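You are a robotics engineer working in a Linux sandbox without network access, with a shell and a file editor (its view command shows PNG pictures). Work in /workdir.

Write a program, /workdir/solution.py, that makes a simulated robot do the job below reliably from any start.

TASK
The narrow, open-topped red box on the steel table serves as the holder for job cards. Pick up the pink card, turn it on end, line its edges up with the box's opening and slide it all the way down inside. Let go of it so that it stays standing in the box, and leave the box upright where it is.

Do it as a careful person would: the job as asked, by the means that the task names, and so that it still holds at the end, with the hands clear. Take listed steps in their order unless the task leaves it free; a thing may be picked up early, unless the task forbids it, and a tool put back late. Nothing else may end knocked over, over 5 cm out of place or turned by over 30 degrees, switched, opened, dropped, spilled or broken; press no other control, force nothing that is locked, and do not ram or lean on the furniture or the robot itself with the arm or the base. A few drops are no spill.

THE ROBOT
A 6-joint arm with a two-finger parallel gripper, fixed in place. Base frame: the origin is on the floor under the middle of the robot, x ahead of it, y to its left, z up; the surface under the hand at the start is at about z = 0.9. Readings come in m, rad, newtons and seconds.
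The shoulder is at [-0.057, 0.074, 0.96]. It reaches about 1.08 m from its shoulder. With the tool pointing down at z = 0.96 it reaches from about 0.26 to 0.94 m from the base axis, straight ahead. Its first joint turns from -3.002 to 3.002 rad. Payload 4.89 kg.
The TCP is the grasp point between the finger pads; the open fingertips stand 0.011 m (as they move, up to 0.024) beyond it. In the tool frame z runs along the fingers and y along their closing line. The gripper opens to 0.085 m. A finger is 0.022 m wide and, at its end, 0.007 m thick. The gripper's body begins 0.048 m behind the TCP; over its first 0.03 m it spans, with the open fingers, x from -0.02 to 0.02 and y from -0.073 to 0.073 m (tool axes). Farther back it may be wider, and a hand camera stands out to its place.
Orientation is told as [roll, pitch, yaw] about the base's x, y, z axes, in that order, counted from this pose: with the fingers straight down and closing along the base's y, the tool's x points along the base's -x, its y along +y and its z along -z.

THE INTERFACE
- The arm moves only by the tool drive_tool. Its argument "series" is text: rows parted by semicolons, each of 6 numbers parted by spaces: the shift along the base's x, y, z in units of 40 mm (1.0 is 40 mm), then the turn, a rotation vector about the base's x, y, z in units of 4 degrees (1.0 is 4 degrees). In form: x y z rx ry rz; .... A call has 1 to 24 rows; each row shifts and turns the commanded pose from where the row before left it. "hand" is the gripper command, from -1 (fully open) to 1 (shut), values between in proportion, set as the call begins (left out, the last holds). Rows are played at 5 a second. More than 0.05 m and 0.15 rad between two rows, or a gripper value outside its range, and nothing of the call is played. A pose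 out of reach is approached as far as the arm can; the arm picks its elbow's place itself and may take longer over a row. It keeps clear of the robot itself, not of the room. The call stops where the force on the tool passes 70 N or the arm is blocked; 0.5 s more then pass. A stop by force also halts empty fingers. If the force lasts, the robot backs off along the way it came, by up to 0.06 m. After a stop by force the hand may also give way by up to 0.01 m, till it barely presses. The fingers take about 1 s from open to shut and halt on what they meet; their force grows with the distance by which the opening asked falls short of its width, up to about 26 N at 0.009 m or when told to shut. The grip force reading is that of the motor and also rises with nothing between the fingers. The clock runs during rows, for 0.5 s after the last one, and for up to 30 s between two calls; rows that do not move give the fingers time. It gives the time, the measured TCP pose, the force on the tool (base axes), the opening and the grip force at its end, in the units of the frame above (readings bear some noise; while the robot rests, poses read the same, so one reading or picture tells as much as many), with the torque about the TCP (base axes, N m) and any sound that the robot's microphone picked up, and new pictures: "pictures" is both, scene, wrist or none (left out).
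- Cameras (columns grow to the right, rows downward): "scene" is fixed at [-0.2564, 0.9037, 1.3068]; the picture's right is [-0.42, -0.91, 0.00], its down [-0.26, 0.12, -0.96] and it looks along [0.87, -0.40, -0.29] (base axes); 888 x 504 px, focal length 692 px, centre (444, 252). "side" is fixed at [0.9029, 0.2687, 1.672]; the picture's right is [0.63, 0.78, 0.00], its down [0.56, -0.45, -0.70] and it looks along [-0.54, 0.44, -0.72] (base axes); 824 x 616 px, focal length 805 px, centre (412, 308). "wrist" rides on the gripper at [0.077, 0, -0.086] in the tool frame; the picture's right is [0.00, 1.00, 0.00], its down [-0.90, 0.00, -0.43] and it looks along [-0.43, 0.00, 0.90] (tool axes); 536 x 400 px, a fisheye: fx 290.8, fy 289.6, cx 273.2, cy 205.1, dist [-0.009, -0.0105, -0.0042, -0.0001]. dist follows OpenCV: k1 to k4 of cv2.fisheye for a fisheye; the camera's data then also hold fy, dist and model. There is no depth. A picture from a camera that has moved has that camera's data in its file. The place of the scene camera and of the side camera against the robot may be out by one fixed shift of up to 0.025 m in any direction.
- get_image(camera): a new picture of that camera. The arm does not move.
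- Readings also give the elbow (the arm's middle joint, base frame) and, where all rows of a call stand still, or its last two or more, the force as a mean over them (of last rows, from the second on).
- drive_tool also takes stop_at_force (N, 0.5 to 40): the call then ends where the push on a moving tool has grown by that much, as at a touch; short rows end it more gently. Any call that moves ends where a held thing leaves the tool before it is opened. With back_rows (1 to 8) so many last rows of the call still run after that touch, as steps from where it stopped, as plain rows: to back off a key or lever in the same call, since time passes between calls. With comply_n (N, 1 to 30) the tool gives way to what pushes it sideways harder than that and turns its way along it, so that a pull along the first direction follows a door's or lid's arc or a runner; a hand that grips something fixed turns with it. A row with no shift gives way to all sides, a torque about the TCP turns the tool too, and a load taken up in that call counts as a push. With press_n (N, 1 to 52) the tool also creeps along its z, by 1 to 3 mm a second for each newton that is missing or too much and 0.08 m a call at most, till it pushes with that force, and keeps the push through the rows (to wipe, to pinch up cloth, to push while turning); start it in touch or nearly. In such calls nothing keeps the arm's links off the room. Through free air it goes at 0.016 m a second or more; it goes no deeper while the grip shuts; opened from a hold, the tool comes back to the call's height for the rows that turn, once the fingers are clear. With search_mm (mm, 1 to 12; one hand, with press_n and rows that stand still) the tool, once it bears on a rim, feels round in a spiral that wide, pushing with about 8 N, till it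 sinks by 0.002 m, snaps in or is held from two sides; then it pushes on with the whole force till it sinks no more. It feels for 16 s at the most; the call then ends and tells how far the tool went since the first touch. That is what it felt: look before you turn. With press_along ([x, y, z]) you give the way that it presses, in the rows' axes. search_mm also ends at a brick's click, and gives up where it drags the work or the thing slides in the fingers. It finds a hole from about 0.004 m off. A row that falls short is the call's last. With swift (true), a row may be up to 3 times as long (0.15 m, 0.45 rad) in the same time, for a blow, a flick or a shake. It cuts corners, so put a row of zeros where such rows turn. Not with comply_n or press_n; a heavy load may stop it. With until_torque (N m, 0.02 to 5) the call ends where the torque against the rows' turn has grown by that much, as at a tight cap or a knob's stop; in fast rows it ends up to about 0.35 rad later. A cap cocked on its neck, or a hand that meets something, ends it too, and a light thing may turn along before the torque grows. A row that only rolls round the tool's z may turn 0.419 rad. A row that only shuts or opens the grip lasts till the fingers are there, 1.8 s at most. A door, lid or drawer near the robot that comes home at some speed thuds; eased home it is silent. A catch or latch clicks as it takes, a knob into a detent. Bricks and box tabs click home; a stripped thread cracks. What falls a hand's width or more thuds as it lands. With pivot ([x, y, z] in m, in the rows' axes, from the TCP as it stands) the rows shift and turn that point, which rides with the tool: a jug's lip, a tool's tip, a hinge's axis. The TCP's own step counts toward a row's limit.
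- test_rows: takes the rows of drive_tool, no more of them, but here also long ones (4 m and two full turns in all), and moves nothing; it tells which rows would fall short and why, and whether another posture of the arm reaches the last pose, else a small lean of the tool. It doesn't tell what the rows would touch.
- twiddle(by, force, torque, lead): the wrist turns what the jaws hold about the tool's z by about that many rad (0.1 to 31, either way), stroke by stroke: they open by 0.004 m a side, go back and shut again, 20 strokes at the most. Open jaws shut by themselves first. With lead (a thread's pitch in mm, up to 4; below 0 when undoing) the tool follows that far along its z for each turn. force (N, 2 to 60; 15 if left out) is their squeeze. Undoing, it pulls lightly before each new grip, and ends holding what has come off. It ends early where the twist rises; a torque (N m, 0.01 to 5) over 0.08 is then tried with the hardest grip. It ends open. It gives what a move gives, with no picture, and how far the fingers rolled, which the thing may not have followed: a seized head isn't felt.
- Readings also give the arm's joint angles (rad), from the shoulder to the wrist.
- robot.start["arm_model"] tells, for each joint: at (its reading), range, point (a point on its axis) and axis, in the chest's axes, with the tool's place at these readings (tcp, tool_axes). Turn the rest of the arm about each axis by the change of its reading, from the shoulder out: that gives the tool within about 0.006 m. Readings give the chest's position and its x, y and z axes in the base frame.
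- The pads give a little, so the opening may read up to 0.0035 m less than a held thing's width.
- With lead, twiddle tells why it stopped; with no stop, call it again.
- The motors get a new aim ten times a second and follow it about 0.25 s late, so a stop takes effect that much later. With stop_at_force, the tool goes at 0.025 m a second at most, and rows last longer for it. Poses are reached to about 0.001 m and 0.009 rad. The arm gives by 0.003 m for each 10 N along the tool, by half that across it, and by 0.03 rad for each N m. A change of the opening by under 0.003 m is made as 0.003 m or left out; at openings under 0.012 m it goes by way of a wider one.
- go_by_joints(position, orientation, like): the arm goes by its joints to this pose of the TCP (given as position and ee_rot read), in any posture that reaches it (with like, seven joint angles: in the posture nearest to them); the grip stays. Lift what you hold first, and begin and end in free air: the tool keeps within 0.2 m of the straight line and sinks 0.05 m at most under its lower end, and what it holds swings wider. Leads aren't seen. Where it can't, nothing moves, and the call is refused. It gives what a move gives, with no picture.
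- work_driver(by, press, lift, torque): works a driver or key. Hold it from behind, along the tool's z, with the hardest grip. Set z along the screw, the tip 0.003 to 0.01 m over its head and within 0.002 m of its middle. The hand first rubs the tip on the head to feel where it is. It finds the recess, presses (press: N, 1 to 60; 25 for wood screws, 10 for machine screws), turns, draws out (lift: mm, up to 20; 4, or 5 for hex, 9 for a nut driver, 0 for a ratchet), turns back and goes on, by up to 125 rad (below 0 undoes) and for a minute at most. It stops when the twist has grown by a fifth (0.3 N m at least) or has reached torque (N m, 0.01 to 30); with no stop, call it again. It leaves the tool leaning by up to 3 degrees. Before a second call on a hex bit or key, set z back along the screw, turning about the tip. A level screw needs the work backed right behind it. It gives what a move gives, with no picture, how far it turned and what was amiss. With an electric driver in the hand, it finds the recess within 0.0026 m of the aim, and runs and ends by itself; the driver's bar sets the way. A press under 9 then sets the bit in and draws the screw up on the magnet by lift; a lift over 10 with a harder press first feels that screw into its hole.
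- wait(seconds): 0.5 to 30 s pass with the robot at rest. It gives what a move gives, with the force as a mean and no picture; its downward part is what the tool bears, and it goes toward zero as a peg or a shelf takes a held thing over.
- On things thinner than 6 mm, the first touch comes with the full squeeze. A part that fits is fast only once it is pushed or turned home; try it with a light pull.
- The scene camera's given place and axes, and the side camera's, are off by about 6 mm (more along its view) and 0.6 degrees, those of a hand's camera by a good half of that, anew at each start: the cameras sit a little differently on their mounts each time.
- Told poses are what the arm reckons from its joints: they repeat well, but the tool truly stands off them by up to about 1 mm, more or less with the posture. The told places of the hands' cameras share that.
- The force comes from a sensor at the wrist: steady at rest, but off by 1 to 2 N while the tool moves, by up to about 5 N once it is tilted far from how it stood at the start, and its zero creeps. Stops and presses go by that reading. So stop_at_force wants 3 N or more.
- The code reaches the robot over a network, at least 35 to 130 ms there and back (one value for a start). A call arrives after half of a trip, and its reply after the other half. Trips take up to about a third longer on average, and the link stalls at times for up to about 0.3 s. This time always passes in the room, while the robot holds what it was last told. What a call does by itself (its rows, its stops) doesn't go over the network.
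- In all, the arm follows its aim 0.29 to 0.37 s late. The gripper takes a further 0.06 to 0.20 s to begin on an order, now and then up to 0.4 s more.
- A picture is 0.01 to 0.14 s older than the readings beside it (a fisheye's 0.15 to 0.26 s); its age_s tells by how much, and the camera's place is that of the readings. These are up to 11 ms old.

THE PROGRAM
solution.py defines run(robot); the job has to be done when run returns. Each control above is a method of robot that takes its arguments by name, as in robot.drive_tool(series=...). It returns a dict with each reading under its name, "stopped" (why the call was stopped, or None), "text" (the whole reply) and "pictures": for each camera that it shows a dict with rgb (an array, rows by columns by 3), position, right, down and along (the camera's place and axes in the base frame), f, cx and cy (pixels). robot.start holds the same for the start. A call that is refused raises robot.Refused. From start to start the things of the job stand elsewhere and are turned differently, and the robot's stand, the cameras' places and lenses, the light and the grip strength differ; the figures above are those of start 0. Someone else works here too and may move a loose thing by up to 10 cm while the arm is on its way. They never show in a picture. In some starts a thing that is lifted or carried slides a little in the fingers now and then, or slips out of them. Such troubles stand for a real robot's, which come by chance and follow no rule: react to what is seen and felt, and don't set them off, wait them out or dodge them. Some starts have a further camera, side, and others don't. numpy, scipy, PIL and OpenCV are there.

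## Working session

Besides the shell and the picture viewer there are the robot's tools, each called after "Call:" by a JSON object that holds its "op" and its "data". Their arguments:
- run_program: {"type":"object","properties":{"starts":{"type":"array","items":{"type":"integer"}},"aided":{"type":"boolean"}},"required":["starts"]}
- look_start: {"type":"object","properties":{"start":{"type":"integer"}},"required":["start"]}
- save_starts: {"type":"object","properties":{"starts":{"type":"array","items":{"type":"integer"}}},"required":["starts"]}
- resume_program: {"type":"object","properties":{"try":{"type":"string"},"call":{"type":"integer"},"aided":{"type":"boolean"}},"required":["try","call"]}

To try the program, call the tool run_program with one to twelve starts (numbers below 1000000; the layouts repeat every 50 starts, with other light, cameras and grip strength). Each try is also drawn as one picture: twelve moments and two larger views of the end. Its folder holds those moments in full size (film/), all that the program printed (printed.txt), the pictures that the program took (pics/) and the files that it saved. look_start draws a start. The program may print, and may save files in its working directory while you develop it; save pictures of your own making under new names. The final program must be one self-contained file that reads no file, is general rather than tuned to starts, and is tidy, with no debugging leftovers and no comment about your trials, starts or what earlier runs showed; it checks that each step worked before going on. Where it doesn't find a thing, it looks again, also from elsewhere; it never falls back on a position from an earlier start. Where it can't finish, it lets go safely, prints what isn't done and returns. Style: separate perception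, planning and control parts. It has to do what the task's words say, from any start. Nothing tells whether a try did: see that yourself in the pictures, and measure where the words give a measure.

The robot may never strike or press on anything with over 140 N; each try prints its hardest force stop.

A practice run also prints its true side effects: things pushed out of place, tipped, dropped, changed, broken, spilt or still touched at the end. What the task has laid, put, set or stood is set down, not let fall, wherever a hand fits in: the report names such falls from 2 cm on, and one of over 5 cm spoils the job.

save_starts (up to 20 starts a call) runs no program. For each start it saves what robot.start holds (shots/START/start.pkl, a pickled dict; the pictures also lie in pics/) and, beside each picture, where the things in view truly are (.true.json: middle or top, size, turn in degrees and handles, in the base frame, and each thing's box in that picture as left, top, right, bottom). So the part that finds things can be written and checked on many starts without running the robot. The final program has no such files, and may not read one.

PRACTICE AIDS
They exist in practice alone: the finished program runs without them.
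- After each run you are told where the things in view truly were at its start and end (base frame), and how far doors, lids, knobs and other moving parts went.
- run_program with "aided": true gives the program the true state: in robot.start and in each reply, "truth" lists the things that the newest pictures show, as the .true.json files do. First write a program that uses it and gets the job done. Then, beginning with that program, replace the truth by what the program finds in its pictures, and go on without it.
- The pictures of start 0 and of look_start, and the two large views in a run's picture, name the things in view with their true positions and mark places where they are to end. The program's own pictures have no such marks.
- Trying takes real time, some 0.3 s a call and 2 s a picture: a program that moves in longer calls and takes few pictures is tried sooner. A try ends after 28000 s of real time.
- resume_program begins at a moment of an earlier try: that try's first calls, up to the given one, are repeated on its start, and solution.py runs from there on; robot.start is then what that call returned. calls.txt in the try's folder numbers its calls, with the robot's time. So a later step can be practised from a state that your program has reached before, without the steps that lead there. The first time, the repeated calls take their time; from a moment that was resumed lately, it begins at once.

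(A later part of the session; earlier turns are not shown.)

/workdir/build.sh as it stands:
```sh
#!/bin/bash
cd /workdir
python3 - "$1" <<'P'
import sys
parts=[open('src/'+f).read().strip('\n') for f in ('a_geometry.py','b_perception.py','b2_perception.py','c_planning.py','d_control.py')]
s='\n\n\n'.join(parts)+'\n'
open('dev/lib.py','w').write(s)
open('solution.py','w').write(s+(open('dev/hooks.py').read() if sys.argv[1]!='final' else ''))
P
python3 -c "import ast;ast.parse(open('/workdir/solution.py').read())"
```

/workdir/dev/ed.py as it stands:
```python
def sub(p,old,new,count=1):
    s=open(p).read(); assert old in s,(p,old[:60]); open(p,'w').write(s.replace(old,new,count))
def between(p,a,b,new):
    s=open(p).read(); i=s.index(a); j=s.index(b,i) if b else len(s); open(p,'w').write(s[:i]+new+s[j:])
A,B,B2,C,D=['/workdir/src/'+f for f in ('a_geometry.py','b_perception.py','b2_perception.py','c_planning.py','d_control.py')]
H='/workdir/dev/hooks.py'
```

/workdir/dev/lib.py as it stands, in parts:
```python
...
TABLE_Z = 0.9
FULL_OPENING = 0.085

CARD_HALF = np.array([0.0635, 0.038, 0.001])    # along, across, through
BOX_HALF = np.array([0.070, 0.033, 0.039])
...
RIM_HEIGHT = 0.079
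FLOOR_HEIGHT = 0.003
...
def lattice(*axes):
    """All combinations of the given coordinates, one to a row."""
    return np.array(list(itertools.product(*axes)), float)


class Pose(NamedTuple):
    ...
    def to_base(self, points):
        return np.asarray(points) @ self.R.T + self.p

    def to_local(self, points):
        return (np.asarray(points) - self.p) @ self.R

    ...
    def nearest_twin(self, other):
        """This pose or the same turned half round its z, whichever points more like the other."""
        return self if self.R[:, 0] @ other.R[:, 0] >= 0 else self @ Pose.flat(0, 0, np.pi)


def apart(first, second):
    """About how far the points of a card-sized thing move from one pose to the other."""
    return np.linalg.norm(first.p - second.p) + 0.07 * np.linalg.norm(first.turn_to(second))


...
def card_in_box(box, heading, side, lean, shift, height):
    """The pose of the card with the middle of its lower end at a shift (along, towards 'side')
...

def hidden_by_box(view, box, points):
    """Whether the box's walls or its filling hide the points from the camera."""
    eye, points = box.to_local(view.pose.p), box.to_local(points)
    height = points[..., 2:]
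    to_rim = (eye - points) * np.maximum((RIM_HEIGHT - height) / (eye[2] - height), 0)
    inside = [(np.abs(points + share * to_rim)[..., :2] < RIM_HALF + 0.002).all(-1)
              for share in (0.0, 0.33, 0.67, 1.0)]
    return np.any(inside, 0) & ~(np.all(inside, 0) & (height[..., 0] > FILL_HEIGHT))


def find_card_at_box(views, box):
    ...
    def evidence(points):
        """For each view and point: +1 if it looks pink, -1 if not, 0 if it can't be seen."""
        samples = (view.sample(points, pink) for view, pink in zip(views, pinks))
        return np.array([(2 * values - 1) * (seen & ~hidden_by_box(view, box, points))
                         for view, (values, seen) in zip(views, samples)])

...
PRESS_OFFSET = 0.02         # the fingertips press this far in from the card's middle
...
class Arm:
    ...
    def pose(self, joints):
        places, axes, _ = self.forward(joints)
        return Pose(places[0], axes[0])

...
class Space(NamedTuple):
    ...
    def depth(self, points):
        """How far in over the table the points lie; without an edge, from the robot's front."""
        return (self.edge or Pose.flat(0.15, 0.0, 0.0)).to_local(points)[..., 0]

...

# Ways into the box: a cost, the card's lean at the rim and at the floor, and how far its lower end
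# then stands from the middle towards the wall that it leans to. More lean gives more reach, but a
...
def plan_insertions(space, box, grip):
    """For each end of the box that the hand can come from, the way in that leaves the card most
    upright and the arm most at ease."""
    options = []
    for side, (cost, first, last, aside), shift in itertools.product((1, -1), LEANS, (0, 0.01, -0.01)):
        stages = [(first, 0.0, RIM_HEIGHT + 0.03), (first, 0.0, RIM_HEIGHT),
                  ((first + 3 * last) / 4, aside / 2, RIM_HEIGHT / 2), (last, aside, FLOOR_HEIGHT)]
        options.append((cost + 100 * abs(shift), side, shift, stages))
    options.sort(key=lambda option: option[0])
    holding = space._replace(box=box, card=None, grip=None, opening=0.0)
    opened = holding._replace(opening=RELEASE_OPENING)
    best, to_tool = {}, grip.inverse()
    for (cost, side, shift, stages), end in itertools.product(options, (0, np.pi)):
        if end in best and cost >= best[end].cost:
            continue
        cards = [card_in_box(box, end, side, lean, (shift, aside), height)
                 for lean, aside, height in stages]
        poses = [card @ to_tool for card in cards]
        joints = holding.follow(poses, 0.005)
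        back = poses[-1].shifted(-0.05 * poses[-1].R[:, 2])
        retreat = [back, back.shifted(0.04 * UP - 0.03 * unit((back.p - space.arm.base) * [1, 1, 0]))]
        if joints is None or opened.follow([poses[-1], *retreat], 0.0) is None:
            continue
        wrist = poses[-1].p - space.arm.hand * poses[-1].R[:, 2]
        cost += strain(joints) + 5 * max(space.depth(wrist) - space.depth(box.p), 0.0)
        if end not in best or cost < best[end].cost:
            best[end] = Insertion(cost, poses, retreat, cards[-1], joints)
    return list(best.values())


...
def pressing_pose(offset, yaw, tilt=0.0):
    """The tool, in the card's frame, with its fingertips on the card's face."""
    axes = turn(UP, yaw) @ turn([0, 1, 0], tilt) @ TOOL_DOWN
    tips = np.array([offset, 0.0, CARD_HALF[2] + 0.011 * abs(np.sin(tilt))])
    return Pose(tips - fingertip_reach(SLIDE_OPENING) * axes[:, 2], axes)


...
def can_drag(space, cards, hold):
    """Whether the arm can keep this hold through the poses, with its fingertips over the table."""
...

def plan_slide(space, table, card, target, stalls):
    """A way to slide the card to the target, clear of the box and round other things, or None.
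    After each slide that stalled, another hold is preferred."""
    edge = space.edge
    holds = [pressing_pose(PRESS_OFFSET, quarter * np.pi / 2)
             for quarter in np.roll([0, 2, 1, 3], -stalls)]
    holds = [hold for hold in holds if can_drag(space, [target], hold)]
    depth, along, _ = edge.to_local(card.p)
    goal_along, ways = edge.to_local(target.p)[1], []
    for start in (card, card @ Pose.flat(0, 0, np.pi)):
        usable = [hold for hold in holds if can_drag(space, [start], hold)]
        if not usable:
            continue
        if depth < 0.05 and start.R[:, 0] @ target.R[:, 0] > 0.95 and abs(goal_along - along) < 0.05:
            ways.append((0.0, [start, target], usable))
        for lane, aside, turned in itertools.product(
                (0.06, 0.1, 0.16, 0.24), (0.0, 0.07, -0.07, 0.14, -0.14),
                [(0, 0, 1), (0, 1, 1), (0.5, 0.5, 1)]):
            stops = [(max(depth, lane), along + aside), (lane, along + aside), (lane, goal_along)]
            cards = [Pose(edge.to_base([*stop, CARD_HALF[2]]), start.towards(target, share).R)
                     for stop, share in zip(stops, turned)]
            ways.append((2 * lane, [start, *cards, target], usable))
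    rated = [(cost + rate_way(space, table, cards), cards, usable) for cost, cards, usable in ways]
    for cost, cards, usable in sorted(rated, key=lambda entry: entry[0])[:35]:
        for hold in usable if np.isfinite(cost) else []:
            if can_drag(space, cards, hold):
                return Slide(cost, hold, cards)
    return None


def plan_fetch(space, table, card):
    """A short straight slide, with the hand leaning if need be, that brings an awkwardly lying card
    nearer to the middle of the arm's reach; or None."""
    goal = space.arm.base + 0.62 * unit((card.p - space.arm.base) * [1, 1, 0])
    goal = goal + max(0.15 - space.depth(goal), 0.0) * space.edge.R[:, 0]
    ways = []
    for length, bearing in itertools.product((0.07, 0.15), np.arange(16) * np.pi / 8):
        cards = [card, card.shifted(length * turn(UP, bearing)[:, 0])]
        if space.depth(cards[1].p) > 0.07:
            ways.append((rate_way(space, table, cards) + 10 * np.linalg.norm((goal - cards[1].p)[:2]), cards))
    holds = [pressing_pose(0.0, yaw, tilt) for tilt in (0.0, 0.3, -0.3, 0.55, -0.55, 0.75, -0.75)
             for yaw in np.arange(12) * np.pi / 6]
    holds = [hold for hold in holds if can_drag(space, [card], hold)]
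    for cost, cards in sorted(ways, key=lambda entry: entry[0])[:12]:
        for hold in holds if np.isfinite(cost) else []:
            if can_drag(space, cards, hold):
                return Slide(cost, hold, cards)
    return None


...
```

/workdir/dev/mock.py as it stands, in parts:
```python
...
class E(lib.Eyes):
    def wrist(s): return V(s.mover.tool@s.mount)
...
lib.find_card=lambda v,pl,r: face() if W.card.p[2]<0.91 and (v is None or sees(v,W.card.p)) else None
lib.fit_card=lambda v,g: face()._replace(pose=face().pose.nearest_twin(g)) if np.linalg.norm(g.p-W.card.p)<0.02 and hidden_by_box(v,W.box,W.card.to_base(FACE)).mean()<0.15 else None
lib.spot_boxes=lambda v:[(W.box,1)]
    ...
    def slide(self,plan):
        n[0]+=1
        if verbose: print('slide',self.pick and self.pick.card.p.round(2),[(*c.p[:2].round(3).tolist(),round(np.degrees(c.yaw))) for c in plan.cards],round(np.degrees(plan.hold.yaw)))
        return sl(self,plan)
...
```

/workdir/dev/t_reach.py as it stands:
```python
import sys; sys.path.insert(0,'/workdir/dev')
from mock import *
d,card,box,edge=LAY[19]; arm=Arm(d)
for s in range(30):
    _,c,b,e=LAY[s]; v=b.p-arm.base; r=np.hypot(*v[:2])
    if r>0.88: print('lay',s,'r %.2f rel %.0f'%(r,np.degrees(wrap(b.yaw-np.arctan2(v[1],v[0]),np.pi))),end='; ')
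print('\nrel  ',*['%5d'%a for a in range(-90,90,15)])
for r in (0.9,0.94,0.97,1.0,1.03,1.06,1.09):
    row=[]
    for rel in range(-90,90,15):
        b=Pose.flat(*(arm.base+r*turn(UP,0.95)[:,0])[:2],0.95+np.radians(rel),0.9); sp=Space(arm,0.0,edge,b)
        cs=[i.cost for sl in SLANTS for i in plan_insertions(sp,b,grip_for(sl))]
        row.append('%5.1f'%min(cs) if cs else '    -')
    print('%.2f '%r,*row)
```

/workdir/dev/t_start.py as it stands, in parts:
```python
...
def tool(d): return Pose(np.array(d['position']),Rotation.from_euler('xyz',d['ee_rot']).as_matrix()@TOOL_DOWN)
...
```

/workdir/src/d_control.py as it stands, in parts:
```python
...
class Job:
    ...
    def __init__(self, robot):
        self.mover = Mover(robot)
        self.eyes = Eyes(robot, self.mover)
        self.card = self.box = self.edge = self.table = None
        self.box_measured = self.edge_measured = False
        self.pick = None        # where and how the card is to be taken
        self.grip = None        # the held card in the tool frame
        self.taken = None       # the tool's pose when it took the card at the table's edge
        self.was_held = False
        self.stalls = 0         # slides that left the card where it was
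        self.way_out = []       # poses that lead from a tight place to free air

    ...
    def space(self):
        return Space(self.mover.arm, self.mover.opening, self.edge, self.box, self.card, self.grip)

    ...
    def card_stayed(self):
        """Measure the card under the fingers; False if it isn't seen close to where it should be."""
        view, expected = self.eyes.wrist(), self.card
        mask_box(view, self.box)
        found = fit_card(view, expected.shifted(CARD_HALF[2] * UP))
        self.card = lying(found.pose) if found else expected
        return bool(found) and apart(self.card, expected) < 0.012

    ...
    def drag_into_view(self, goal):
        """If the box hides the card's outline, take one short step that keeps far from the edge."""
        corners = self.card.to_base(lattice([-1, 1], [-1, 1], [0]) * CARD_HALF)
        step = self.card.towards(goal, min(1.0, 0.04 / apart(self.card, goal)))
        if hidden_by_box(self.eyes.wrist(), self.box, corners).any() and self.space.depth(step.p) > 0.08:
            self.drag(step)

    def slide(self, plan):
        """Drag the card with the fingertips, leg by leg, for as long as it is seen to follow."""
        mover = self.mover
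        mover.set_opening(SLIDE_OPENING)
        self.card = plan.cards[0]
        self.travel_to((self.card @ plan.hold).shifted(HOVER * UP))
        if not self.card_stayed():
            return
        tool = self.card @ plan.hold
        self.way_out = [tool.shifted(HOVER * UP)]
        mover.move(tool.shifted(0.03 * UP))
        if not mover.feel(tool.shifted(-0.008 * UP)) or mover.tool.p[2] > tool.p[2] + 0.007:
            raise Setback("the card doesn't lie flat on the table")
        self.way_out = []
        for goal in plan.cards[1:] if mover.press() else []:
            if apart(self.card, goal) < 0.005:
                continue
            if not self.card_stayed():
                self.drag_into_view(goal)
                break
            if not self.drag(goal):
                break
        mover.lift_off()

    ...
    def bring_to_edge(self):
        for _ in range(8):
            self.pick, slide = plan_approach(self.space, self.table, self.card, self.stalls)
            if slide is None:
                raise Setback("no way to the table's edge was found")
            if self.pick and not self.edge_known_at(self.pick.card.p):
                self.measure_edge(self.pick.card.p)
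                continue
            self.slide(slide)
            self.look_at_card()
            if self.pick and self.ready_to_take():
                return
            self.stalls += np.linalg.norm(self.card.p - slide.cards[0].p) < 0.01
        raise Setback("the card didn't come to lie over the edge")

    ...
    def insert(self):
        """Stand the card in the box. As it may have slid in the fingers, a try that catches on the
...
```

```bash
cd /workdir; python - <<'E'
import sys; sys.path.insert(0,'dev')
from ed import *
sub(B,'''def hidden_by_box(view, box, points):
    """Whether the box's walls or its filling hide the points from the camera."""
    eye, points = box.to_local(view.pose.p), box.to_local(points)
''','''def hidden_by_box(eye, box, points):
    """Whether the box's walls or its filling hide the points from the eye."""
    eye, points = box.to_local(eye), box.to_local(points)
''')
sub(B,"~hidden_by_box(view, box, points)","~hidden_by_box(view.pose.p, box, points)")
sub(A,"FULL_OPENING = 0.085\n","FULL_OPENING = 0.085\nCAMERA_PLACE = np.array([0.077, 0.0, -0.086])   # in the tool frame\n")
between(C,"# Ways into the box:","    options.sort(key",'''# Ways into the box: a cost, the card's heading against the long walls, its lean at the rim and at
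# the floor, and how far its lower end then stands from the middle towards the wall that it leans
# to. Lean and heading give reach, but leave the card less upright.
WAYS_IN = [(0.0, 0.0, 0.07, 0.07, 0.016), (0.6, 0.0, 0.3, 0.07, 0.016), (1.2, 0.0, 0.35, 0.14, 0.014),
           (2.5, 0.0, 0.45, 0.2, 0.011), (5.0, 0.25, 0.35, 0.17, 0.002), (9.0, 0.42, 0.3, 0.17, -0.005)]


def plan_insertions(space, box, grip):
    """For each end of the box that the hand can come from, the way in that leaves the card most
    upright and the arm most at ease."""
    options = []
    for side, way, shift in itertools.product((1, -1), WAYS_IN, (0, 0.012, -0.012)):
        cost, heading, first, last, aside = way
        stages = [(first, 0.0, RIM_HEIGHT + 0.03), (first, 0.0, RIM_HEIGHT),
                  ((first + 3 * last) / 4, aside / 2, RIM_HEIGHT / 2), (last, aside, FLOOR_HEIGHT)]
        options += [(cost + 80 * abs(shift), side, signed, shift, stages) for signed in {heading, -heading}]
''')
sub(C,"for (cost, side, shift, stages), end in","for (cost, side, heading, shift, stages), end in")
sub(C,"card_in_box(box, end, side,","card_in_box(box, end + heading, side,")
sub(C,'''def plan_slide(space''','''def view_is_blocked(space, card, tool):
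    """Whether the box hides some of the lying card from the hand's camera."""
    points = card.to_base(lattice([-1, 0, 1], [-1, 0, 1], [0]) * CARD_HALF)
    return hidden_by_box(tool.to_base(CAMERA_PLACE), space.box, points).any()


def usable_holds(space, card, holds, stalls):
    """The holds that can be taken on the card, those with a clear view of it first. After each slide
    that stalled, another one leads."""
    holds = [hold for hold in holds if can_drag(space, [card], hold)]
    holds.sort(key=lambda hold: view_is_blocked(space, card, card @ hold))
    first = stalls % max(len(holds), 1)
    return holds[first:] + holds[:first]


def plan_slide(space''')
sub(C,'''    """A way to slide the card to the target, clear of the box and round other things, or None.
    After each slide that stalled, another hold is preferred."""
    edge = space.edge
    holds = [pressing_pose(PRESS_OFFSET, quarter * np.pi / 2)
             for quarter in np.roll([0, 2, 1, 3], -stalls)]
''','''    """A way to slide the card to the target, clear of the box and round other things, or None."""
    edge = space.edge
    holds = [pressing_pose(PRESS_OFFSET, quarter * np.pi / 2) for quarter in (0, 2, 1, 3)]
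''')
sub(C,"usable = [hold for hold in holds if can_drag(space, [start], hold)]","usable = usable_holds(space, start, holds, stalls)")
sub(C,"(0.06, 0.1, 0.16, 0.24)","(0.06, 0.1, 0.16, 0.24, 0.32)")
sub(C,"def plan_fetch(space, table, card):","def plan_fetch(space, table, card, stalls):")
sub(C,'''    holds = [hold for hold in holds if can_drag(space, [card], hold)]
    for cost, cards in sorted(ways''','''    holds = usable_holds(space, card, holds, stalls)
    for cost, cards in sorted(ways''')
sub(C,"plan_fetch(space, table, card)\n","plan_fetch(space, table, card, stalls)\n")
sub(D,'''        corners = self.card.to_base(lattice([-1, 1], [-1, 1], [0]) * CARD_HALF)
''','')
sub(D,"if hidden_by_box(self.eyes.wrist(), self.box, corners).any() and self.space.depth(step.p) > 0.08:","if view_is_blocked(self.space, self.card, self.mover.tool) and self.space.depth(step.p) > 0.08:")
sub(D,'''        if not self.card_stayed():
            return
''','''        if not self.card_stayed() and not view_is_blocked(self.space, self.card, mover.tool):
            return
''')
sub(D,'''            self.stalls += np.linalg.norm(self.card.p - slide.cards[0].p) < 0.01
''','''            self.stalls = self.stalls + 1 if apart(self.card.nearest_twin(slide.cards[0]), slide.cards[0]) < 0.01 else 0
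''')
sub(D,"# slides that left the card where it was","# slides in a row that left the card where it was")
sub('/workdir/dev/mock.py',"hidden_by_box(v,","hidden_by_box(v.pose.p,")
E
./build.sh dev; python dev/t_reach.py | tail -8; (timeout 500 python dev/mock.py "[51,59,71,101,132]+list(range(200,240))" > /tmp/m0.txt 2>&1 & timeout 500 python dev/mock.py "range(240,290)" > /tmp/m1.txt 2>&1; wait); cat /tmp/m0.txt /tmp/m1.txt | cut -c1-260 | tail -30
```

```text
rel     -90   -75   -60   -45   -30   -15     0    15    30    45    60    75
0.90    1.7   0.6   0.0   0.0   0.0   0.0   0.0   0.0   0.0   0.0   0.2   1.0
0.94    4.7   1.4   0.4   0.0   0.0   0.0   0.0   0.0   0.0   0.0   0.7   1.9
0.97    6.7   2.6   0.8   0.1   0.0   0.0   0.0   0.0   0.0   0.0   0.9   3.6
1.00   11.1   6.1   2.0   0.7   0.0   0.0   0.0   0.0   0.0   0.6   1.9   5.9
1.03      -  10.9   4.3   1.7   0.7   0.3   0.2   0.2   0.6   1.2   3.5   8.6
1.06      -     -  10.8   4.0   1.9   1.4   1.3   1.4   1.5   2.8   6.8     -
1.09      -     -     -     -   5.0   3.4   7.5   3.3   3.8     -     -     -
51 lay 21 Not done slides 1 rows 499 cpu 8 {"no way to the table's edge was found": 2} card [0.39 0.62] now [0.53 0.9  0.9 ] -5 box [0.52 0.76] 92 edge 0.32
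71 lay 11 Done: th slides 3 rows 934 cpu 18 {"the card isn't seen standing in the ": 1} card [0.37 0.33] now [0.36 0.56 0.97] 5 box [0.38 0.56] -85 edge 0.26
132 lay 12 Done: th slides 2 rows 787 cpu 12 {"the card isn't seen standing in the ": 1} card [0.49 0.32] now [0.51 0.75 0.97] 179 box [0.53 0.75] -91 edge 0.26
210 lay 0 Not done slides 24 rows 1595 cpu 7 {"the card didn't come to lie over the": 3} card [0.45 0.47] now [0.45 0.47 0.9 ] -156 box [0.7  0.85] 150 edge 0.26
218 lay 8 Done: th slides 2 rows 758 cpu 10 {"the card isn't seen standing in the ": 1} card [0.37 0.31] now [0.66 0.53 0.97] -162 box [0.68 0.53] -72 edge 0.31
231 lay 21 Not done slides 17 rows 1491 cpu 22 {"the card didn't come to lie over the": 2} card [0.43 0.57] now [0.42 1.   0.9 ] 137 box [0.47 0.83] 56 edge 0.32
237 lay 27 Not done slides 1 rows 545 cpu 14 {"the card isn't seen standing in the ": 1, "no way to the table's edge was found": 2} card [0.53 0.36] now [0.68 0.62 0.9 ] -79 box [0.57 0.59] 75 edge 0.25
7 noted of 45
242 lay 2 Not done slides 24 rows 1825 cpu 7 {"the card didn't come to lie over the": 3} card [0.35 0.61] now [0.37 0.49 0.9 ] 113 box [0.49 0.95] 151 edge 0.26
251 lay 11 Done: th slides 3 rows 902 cpu 16 {"the card isn't seen standing in the ": 1} card [0.32 0.4 ] now [0.4  0.6  0.97] 169 box [0.42 0.6 ] 79 edge 0.26
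261 lay 21 Done: th slides 2 rows 771 cpu 8 {"the card isn't seen standing in the ": 1} card [0.39 0.61] now [0.43 0.78 0.97] 50 box [0.45 0.8 ] -40 edge 0.32
```

```bash
cd /workdir && wc -l src/*.py solution.py && cat src/d_control.py
```

```text
   110 src/a_geometry.py
   117 src/b2_perception.py
   390 src/b_perception.py
   552 src/c_planning.py
   496 src/d_control.py
  1770 solution.py
  3435 total
# ======================================================================================
# Control
# ======================================================================================

ATTEMPTS = 10
EMPTY_WIDTH = 0.0007
PRESS_FORCE = 11.0
TOUCH_FORCE = 4.0
STILL = np.zeros(6)


class Setback(Exception):
    """A step didn't work."""


class NoRoute(Setback):
    """A move couldn't be planned, so nothing has moved."""


class Mover:
    """Plays paths on the robot and keeps its latest readings."""

    def __init__(self, robot):
        self.robot = robot
        self.arm = Arm(robot.start)
        self.opening = FULL_OPENING
        self._note(robot.start)

    def _note(self, reply):
        axes = Rotation.from_euler("xyz", reply["ee_rot"]).as_matrix() @ TOOL_DOWN
        self.tool = Pose(np.array(reply["position"]), axes)
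        self.joints = np.array(reply["joint angles"])[self.arm.moving]
        self.force = np.array(reply["ft_force"])
        self.width = reply["gripper_width"]
        return reply["stopped"]

    def _rows(self, poses, shift, angle):
        """Rows from where the tool stands through the poses, none longer than the given steps."""
        dense = sweep([self.tool, *poses], shift / 4, angle / 4)
        rows, last = [], dense[0]
        for pose, following in zip(dense[1:], [*dense[2:], None]):
            if (following is None or np.linalg.norm(following.p - last.p) > shift
                    or np.linalg.norm(last.turn_to(following)) > angle):
                rows.append(np.append((pose.p - last.p) / 0.04, last.turn_to(pose) / np.radians(4)))
                last = pose
        return rows

    @staticmethod
    def _series(rows):
        return ";".join(" ".join(f"{value:.5f}" for value in row) for row in rows)

    def _play(self, rows, **options):
        """Play the rows; returns why the robot stopped early, or None."""
        for first in range(0, len(rows), 24):
            reply = self.robot.drive_tool(series=self._series(rows[first:first + 24]), **options)
            if self._note(reply):
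                return reply["stopped"]
        return None

    def can_follow(self, poses):
        """Whether the robot itself finds the poses in reach."""
        rows = self._rows(poses, 0.04, 0.13)
        if len(rows) > 24:
            rows = self._rows(poses, 0.04 * len(rows) / 17, 0.13 * len(rows) / 17)[:24]
        return not self.robot.test_rows(series=self._series(rows)).get("would fall short")

    def move(self, *poses, shift=0.03, angle=0.1):
        """Go through the poses in free air."""
        stopped = self._play(self._rows(poses, shift, angle) + [STILL])
        if stopped:
            raise Setback(f"a move was stopped ({stopped})")
        if (np.linalg.norm(poses[-1].p - self.tool.p) > 0.012
                or np.linalg.norm(self.tool.turn_to(poses[-1])) > 0.06):
            raise Setback("the arm fell short of a pose")

    def feel(self, *poses, shift=0.003):
        """Go slowly through the poses; True if something was touched on the way."""
        return bool(self._play(self._rows(poses, shift, 0.02), stop_at_force=TOUCH_FORCE))

    def press(self, *poses):
        """Push down, while going through the poses if there are any; False if stopped early."""
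        rows = self._rows(poses, 0.008, 0.05) + [STILL] if poses else [STILL] * 6
        return not self._play(rows, press_n=PRESS_FORCE, press_along=[0, 0, -1])

    def lift_off(self):
        """End a press gently. The robot takes the card for a held thing and stops as it stays."""
        self._play(self._rows([self.tool.shifted(0.015 * UP)], 0.003, 0.1))
        self.move(self.tool.shifted(0.05 * UP))

    def set_opening(self, opening):
        self.opening = opening
        self._play([STILL] * 6, hand=1 - 2 * opening / FULL_OPENING)

    def rest(self):
        self._note(self.robot.wait(seconds=0.5))


class Eyes:
    """The cameras, with what has been learnt of how they sit."""

    def __init__(self, robot, mover):
        self.robot, self.mover = robot, mover
        pictures = robot.start["pictures"]
        self.fixed_names = [name for name in ("side", "scene") if name in pictures]
        self.wrist_error = np.zeros(3)
        self.mount = mover.tool.inverse() @ View(pictures["wrist"]).pose

    def _picture(self, name):
        return self.robot.get_image(camera=name)["pictures"][name]

    def wrist(self):
        self.mover.rest()
        shift = self.mover.tool.R @ self.mount.R @ self.wrist_error
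        return View(self._picture("wrist"), shift, self.mover.tool, self.mover.width)

    def fixed(self):
        return [View(self._picture(name)) for name in self.fixed_names]


class Job:
    """The steps of the job. Each checks its outcome and raises Setback if it didn't work."""

    def __init__(self, robot):
        self.mover = Mover(robot)
        self.eyes = Eyes(robot, self.mover)
        self.card = self.box = self.edge = self.table = None
        self.box_measured = self.edge_measured = False
        self.pick = None        # where and how the card is to be taken
        self.grip = None        # the held card in the tool frame
        self.taken = None       # the tool's pose when it took the card at the table's edge
        self.was_held = False
        self.stalls = 0         # slides in a row that left the card where it was
        self.way_out = []       # poses that lead from a tight place to free air

    @property
    def space(self):
        return Space(self.mover.arm, self.mover.opening, self.edge, self.box, self.card, self.grip)

    # ---- getting about ----

    def travel(self, goals):
        """Go to the first of the joint goals that a clear route leads to."""
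        for goal in goals[:5]:
            route = plan_route(self.space, self.mover.joints, goal)
            poses = [] if route is None else [self.mover.arm.pose(joints) for joints in route]
            if poses and self.mover.can_follow(poses):
                speed = 1.0 if self.grip is None else 0.7
                return self.mover.move(*poses, shift=0.04 * speed, angle=0.13 * speed)
        raise NoRoute("no clear route was found")

    def travel_to(self, pose):
        goal = self.mover.arm.solve(pose)
        self.travel([] if goal is None else [goal])

    def look(self, target, distance, lines, **options):
        self.travel(plan_look(self.space, self.eyes.mount, self.mover.joints, lines, target, distance,
                              **options))
        return self.eyes.wrist()

    def look_down(self, place, facing=None):
        return self.look(np.array([*place[:2], TABLE_Z]), 0.28, sight_lines(0.0, 0.25), facing=facing)

    def second_view(self, first, shift):
        """Step aside for a second view, as nearly by the shift as there is room for, and enter the
        pair in the table's map."""
        for angle in np.radians([0, 40, -40, 80, -80, 130, -130, 180]):
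            pose = self.mover.tool.shifted(turn(UP, angle) @ shift)
            if self.space.follow([pose], 0.02) is not None and self.mover.can_follow([pose]):
                self.mover.move(pose)
                views = [first, self.eyes.wrist()]
                self.table.add(views, self.card)
                return views
        raise NoRoute("there is no room for a second view")

    # ---- finding things ----

    def spot_things(self):
        """Rough places of the card and the box, looking from elsewhere while one is missing."""
        card, boxes = None, []
        for bearing in (None, 0.7, 0.0, 1.2, -0.6):
            if bearing is None:
                views = [self.eyes.wrist()]
            else:
                place = turn(UP, bearing) @ [0.62, 0.0, 0.0] + TABLE_Z * UP
                views = [self.look(place, 0.45, sight_lines(0.3, 0.5), lift=0.15)]
            views += self.eyes.fixed()
            if not self.box_measured:
                boxes += [box for view in views for box in spot_boxes(view)]
                self.box = max(boxes, key=lambda box: box[1])[0] if boxes else self.box
            cards = (find_card(view, card_plane([0.5, 0.25]), 0.85) for view in views)
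            card = card or next(filter(None, cards), None)
            if card and (boxes or self.box_measured):
                self.card = lying(card.pose)
                return
        raise Setback(f"the {'box' if card else 'card'} wasn't found")

    def measure_card(self, view):
        if self.box_measured:
            mask_box(view, self.box)
        found = find_card(view, card_plane(self.card.p), 0.16)
        if not found:
            raise Setback("the card isn't where it was")
        self.card = lying(found.pose)
        return found.pose

    def survey(self):
        """Measure the card from two sides, which also sets the wrist camera right, then map the
        table from there to its edge."""
        outward, sideways = np.array([-1.0, 0.0, 0.0]), np.array([0.0, 1.0, 0.0])
        self.table = TableMap(self.card.p)
        view = self.look_down(self.card.p + 0.03 * outward + 0.03 * sideways, -outward)
        self.measure_card(view)
        _, view = self.second_view(view, 0.045 * outward - 0.06 * sideways)
        sightings = [(view, self.measure_card(view))]
        view = self.look_down(self.card.p - 0.07 * outward - 0.03 * sideways, outward)
        sightings.append((view, self.measure_card(view)))
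        error = wrist_camera_error(sightings)
        if np.linalg.norm(error) > 0.015:
            raise Setback("the card was moved")
        self.eyes.wrist_error += error
        view = self.eyes.wrist()
        self.measure_card(view)
        for zigzag in (1, -1) * 4:
            _, view = self.second_view(view, 0.07 * outward + 0.055 * zigzag * sideways)
            self.edge, self.edge_measured = self.table.rough_edge(), False
            if self.edge and self.space.depth(view.pose.p) < 0.13:
                return
        if self.edge is None:
            raise Setback("the table's edge wasn't found")

    def edge_known_at(self, place):
        return self.edge_measured and abs(self.edge.to_local(place)[1]) < 0.2

    def measure_edge(self, near):
        along = self.edge.to_local(near)[1]
        for aside in (0.03, 0.12, -0.08):
            view = self.look_down(self.edge.to_base([0.11, along + aside, 0.0]), -self.edge.R[:, 0])
            views = self.second_view(view, self.edge.R @ [-0.055, -0.05, 0.0])
            self.edge = self.table.rough_edge() or self.edge
            edge = fit_edge(views, self.edge, self.card)
            if edge:
                self.edge, self.edge_measured = edge, True
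                return
        self.edge = None
        raise Setback("the table's edge couldn't be measured")

    def look_round_box(self, lift):
        """Views of the box from up to three sides, as far apart as the arm's reach allows. Those
        that face its long walls come first."""
        lines, sides = sorted(sight_lines(0.6, 0.8), key=lambda line: -abs(line @ self.box.R[:, 1])), []
        for likeness in (0.7, 0.7, 0.7, 0.95, 0.95):
            fresh = [line for line in lines
                     if all(unit(line[:2]) @ side < likeness for side in sides)]
            with contextlib.suppress(NoRoute):
                view = self.look(self.box.p + 0.055 * UP, 0.31, fresh, lift=lift)
                sides.append(unit((self.box.p - view.pose.p)[:2]))
                yield view
            if len(sides) == 3:
                return

    def measure_box(self):
        self.box_measured = False
        for view in self.look_round_box(0.33):
            box = find_box(view, self.box.p)
            if box:
                self.box, self.box_measured = box, True
                return
        raise Setback("the box isn't where it was")

    def inspect_box(self):
        """The card's pose if it rests in, on or against the box; else None."""
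        self.card = card_in_box(self.box, 0.0, 1, 0.0, (0.0, 0.0), FLOOR_HEIGHT)
        views = list(self.look_round_box(0.2))
        self.box = refit_box(views, self.box)
        card = find_card_at_box(views, self.box) if len(views) > 1 else None
        self.card = card if card and card.p[2] > TABLE_Z + 0.012 else None
        return self.card

    # ---- sliding the card over the edge ----

    def look_at_card(self):
        """Measure the card and, if it has far to go, map the table on its way."""
        view = self.look_down(self.card.p + 0.04 * self.edge.R[:, 0], -self.edge.R[:, 0])
        self.measure_card(view)
        self.card = self.card.nearest_twin(self.edge)
        if self.space.depth(self.card.p) > 0.1:
            with contextlib.suppress(NoRoute):
                self.second_view(view, self.edge.R @ [-0.055, -0.05, 0.0])

    def card_stayed(self):
        """Measure the card under the fingers; False if it isn't seen close to where it should be."""
        view, expected = self.eyes.wrist(), self.card
        mask_box(view, self.box)
        found = fit_card(view, expected.shifted(CARD_HALF[2] * UP))
        self.card = lying(found.pose) if found else expected
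        return bool(found) and apart(self.card, expected) < 0.012

    def drag(self, goal):
        hold = self.card.inverse() @ self.mover.tool
        went = self.mover.press(*[pose @ hold for pose in sweep([self.card, goal])])
        self.card = self.mover.tool @ hold.inverse()
        return went

    def drag_into_view(self, goal):
        """If the box hides the card's outline, take one short step that keeps far from the edge."""
        step = self.card.towards(goal, min(1.0, 0.04 / apart(self.card, goal)))
        if view_is_blocked(self.space, self.card, self.mover.tool) and self.space.depth(step.p) > 0.08:
            self.drag(step)

    def slide(self, plan):
        """Drag the card with the fingertips, leg by leg, for as long as it is seen to follow."""
        mover = self.mover
        mover.set_opening(SLIDE_OPENING)
        self.card = plan.cards[0]
        self.travel_to((self.card @ plan.hold).shifted(HOVER * UP))
        if not self.card_stayed() and not view_is_blocked(self.space, self.card, mover.tool):
            return
        tool = self.card @ plan.hold
        self.way_out = [tool.shifted(HOVER * UP)]
        mover.move(tool.shifted(0.03 * UP))
        if not mover.feel(tool.shifted(-0.008 * UP)) or mover.tool.p[2] > tool.p[2] + 0.007:
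            raise Setback("the card doesn't lie flat on the table")
        self.way_out = []
        for goal in plan.cards[1:] if mover.press() else []:
            if apart(self.card, goal) < 0.005:
                continue
            if not self.card_stayed():
                self.drag_into_view(goal)
                break
            if not self.drag(goal):
                break
        mover.lift_off()

    def ready_to_take(self):
        return (self.edge.to_local(self.card.p)[0] < MIDDLE_INSIDE + 0.005 and grasp_joints(
            self.space, self.card, self.pick.side, grip_for(self.pick.slant)) is not None)

    def bring_to_edge(self):
        for _ in range(8):
            self.pick, slide = plan_approach(self.space, self.table, self.card, self.stalls)
            if slide is None:
                raise Setback("no way to the table's edge was found")
            if self.pick and not self.edge_known_at(self.pick.card.p):
                self.measure_edge(self.pick.card.p)
                continue
            self.slide(slide)
            self.look_at_card()
            if self.pick and self.ready_to_take():
                return
            self.stalls = self.stalls + 1 if apart(self.card.nearest_twin(slide.cards[0]), slide.cards[0]) < 0.01 else 0
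        raise Setback("the card didn't come to lie over the edge")

    # ---- taking it and standing it in the box ----

    def grasp(self, grip, tool, lifted):
        mover = self.mover
        if mover.feel(tool):
            raise Setback("the fingers met something on their way to the card")
        mover.set_opening(0.0)
        if not EMPTY_WIDTH < mover.width < 0.006:
            raise Setback("the fingers didn't close on the card")
        self.card, self.grip, self.was_held, self.way_out = None, grip, True, []
        mover.move(lifted, shift=0.02)

    def take_from_table(self):
        self.spot_things()
        if self.edge is None:
            self.survey()
        else:
            self.look_at_card()
        self.measure_box()
        self.bring_to_edge()
        grip = grip_for(self.pick.slant)
        self.taken = gripped_pose(self.card, self.pick.side, grip)
        before, above, lifted = edge_waypoints(self.edge, self.taken)
        self.mover.set_opening(APPROACH_OPENING)
        self.travel_to(above)
        self.mover.move(before, shift=0.015)
        self.way_out = [before, above]
        self.grasp(grip, self.taken, lifted)

    def take_from_box(self):
        plan = plan_regrasp(self.space, self.card)
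        if plan is None:
            raise Setback("the card leans on the box with no end free to take")
        grip, (before, tool, lifted) = plan
        self.mover.set_opening(REGRASP_OPENING)
        self.travel_to(before)
        self.taken, self.way_out = None, [before]
        self.grasp(grip, tool, lifted)

    def holds_card(self):
        return self.grip is not None and self.mover.width > EMPTY_WIDTH

    def insertions(self):
        plans = plan_insertions(self.space, self.box, self.grip)
        if not plans:
            raise Setback("the box is out of reach with this grip")
        return sorted(plans, key=lambda plan: insertion_cost(plan, self.mover.joints))

    def line_up(self):
        """Carry the card over the box, making sure that this is still there; returns the way in."""
        self.travel([joints for plan in self.insertions() for joints in viewpoints(self.mover.arm, plan)])
        box = fit_box(self.eyes.wrist(), self.box, support=0.7)
        if box is None or apart(box, self.box) > 0.01:
            self.measure_box()
        elif abs(self.box.to_local(box.p)[1]) > 0.003:
            self.box = box
        plan = self.insertions()[0]
        self.travel_to(plan.poses[0])
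        return plan

    def lower(self, poses):
        """Slide the card down until it meets something; True if that is the box's floor."""
        mover = self.mover
        touched = mover.feel(*poses, poses[-1].shifted(-0.014 * UP), shift=0.004)
        view = self.eyes.wrist()
        if not self.holds_card():
            raise Setback("the card slipped out of the fingers")
        if not touched or mover.tool.p[2] > poses[-1].p[2] + 0.025:
            return False
        box, quality = match_box(view, self.box.p, 0.06)
        return quality > 0.5 and np.linalg.norm(box.p - self.box.p) < 0.03

    def insert(self):
        """Stand the card in the box. As it may have slid in the fingers, a try that catches on the
        way is followed by ones that aim a little nearer to one end of the opening."""
        mover = self.mover
        for aim in (0.0, 0.018, -0.018, 0.0):
            plan = self.line_up()
            poses = [pose.shifted(aim * plan.card.R[:, 1]) for pose in plan.poses]
            if self.lower(poses):
                offset = mover.tool.p - plan.poses[-1].p
                self.let_go(RELEASE_OPENING, [pose.shifted(offset) for pose in plan.retreat])
                return
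            mover.move(*[pose for pose in poses[::-1] if pose.p[2] > mover.tool.p[2]], poses[0], shift=0.012)
        raise Setback("the card didn't reach the box's floor")

    def card_stands(self):
        card = self.inspect_box()
        return card is not None and stands_in(self.box, card)

    # ---- the whole, and the way back from a setback ----

    def attempt(self):
        if self.was_held and self.card_stands():
            return
        if self.was_held and self.card:
            self.take_from_box()
        else:
            self.take_from_table()
        self.insert()
        if not self.card_stands():
            raise Setback("the card isn't seen standing in the box")

    def let_go(self, opening, way_out):
        """Open the fingers if they are shut, and take the hand away."""
        self.grip, self.way_out = None, []
        if self.mover.opening == 0.0:
            self.mover.set_opening(opening)
        self.mover.move(*way_out, shift=0.012)

    def put_back(self):
        """Lay a held card down where it was taken."""
        if self.holds_card() and self.taken:
            before, above, lifted = edge_waypoints(self.edge, self.taken)
            self.travel_to(lifted)
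            self.mover.feel(self.taken)
            self.let_go(APPROACH_OPENING, [before, above])

    def clear_hand(self):
        """Set a card that is still held on whatever lies below it, and lift the hand clear."""
        tool = self.mover.tool
        if self.holds_card():
            self.mover.feel(tool.shifted((TABLE_Z - tool.p[2]) * UP))
        self.let_go(APPROACH_OPENING, self.way_out or [tool.shifted(0.04 * UP)])


def succeeds(robot, step):
    try:
        step()
        return True
    except (Setback, robot.Refused) as setback:
        print(f"Setback: {setback}.")
        return False


def run(robot):
    job = Job(robot)
    for _ in range(ATTEMPTS):
        if succeeds(robot, job.attempt):
            print("Done: the card stands in the box.")
            return
        succeeds(robot, job.put_back)
        succeeds(robot, job.clear_hand)
    print("Not done: the card isn't seen standing in the box.")
```

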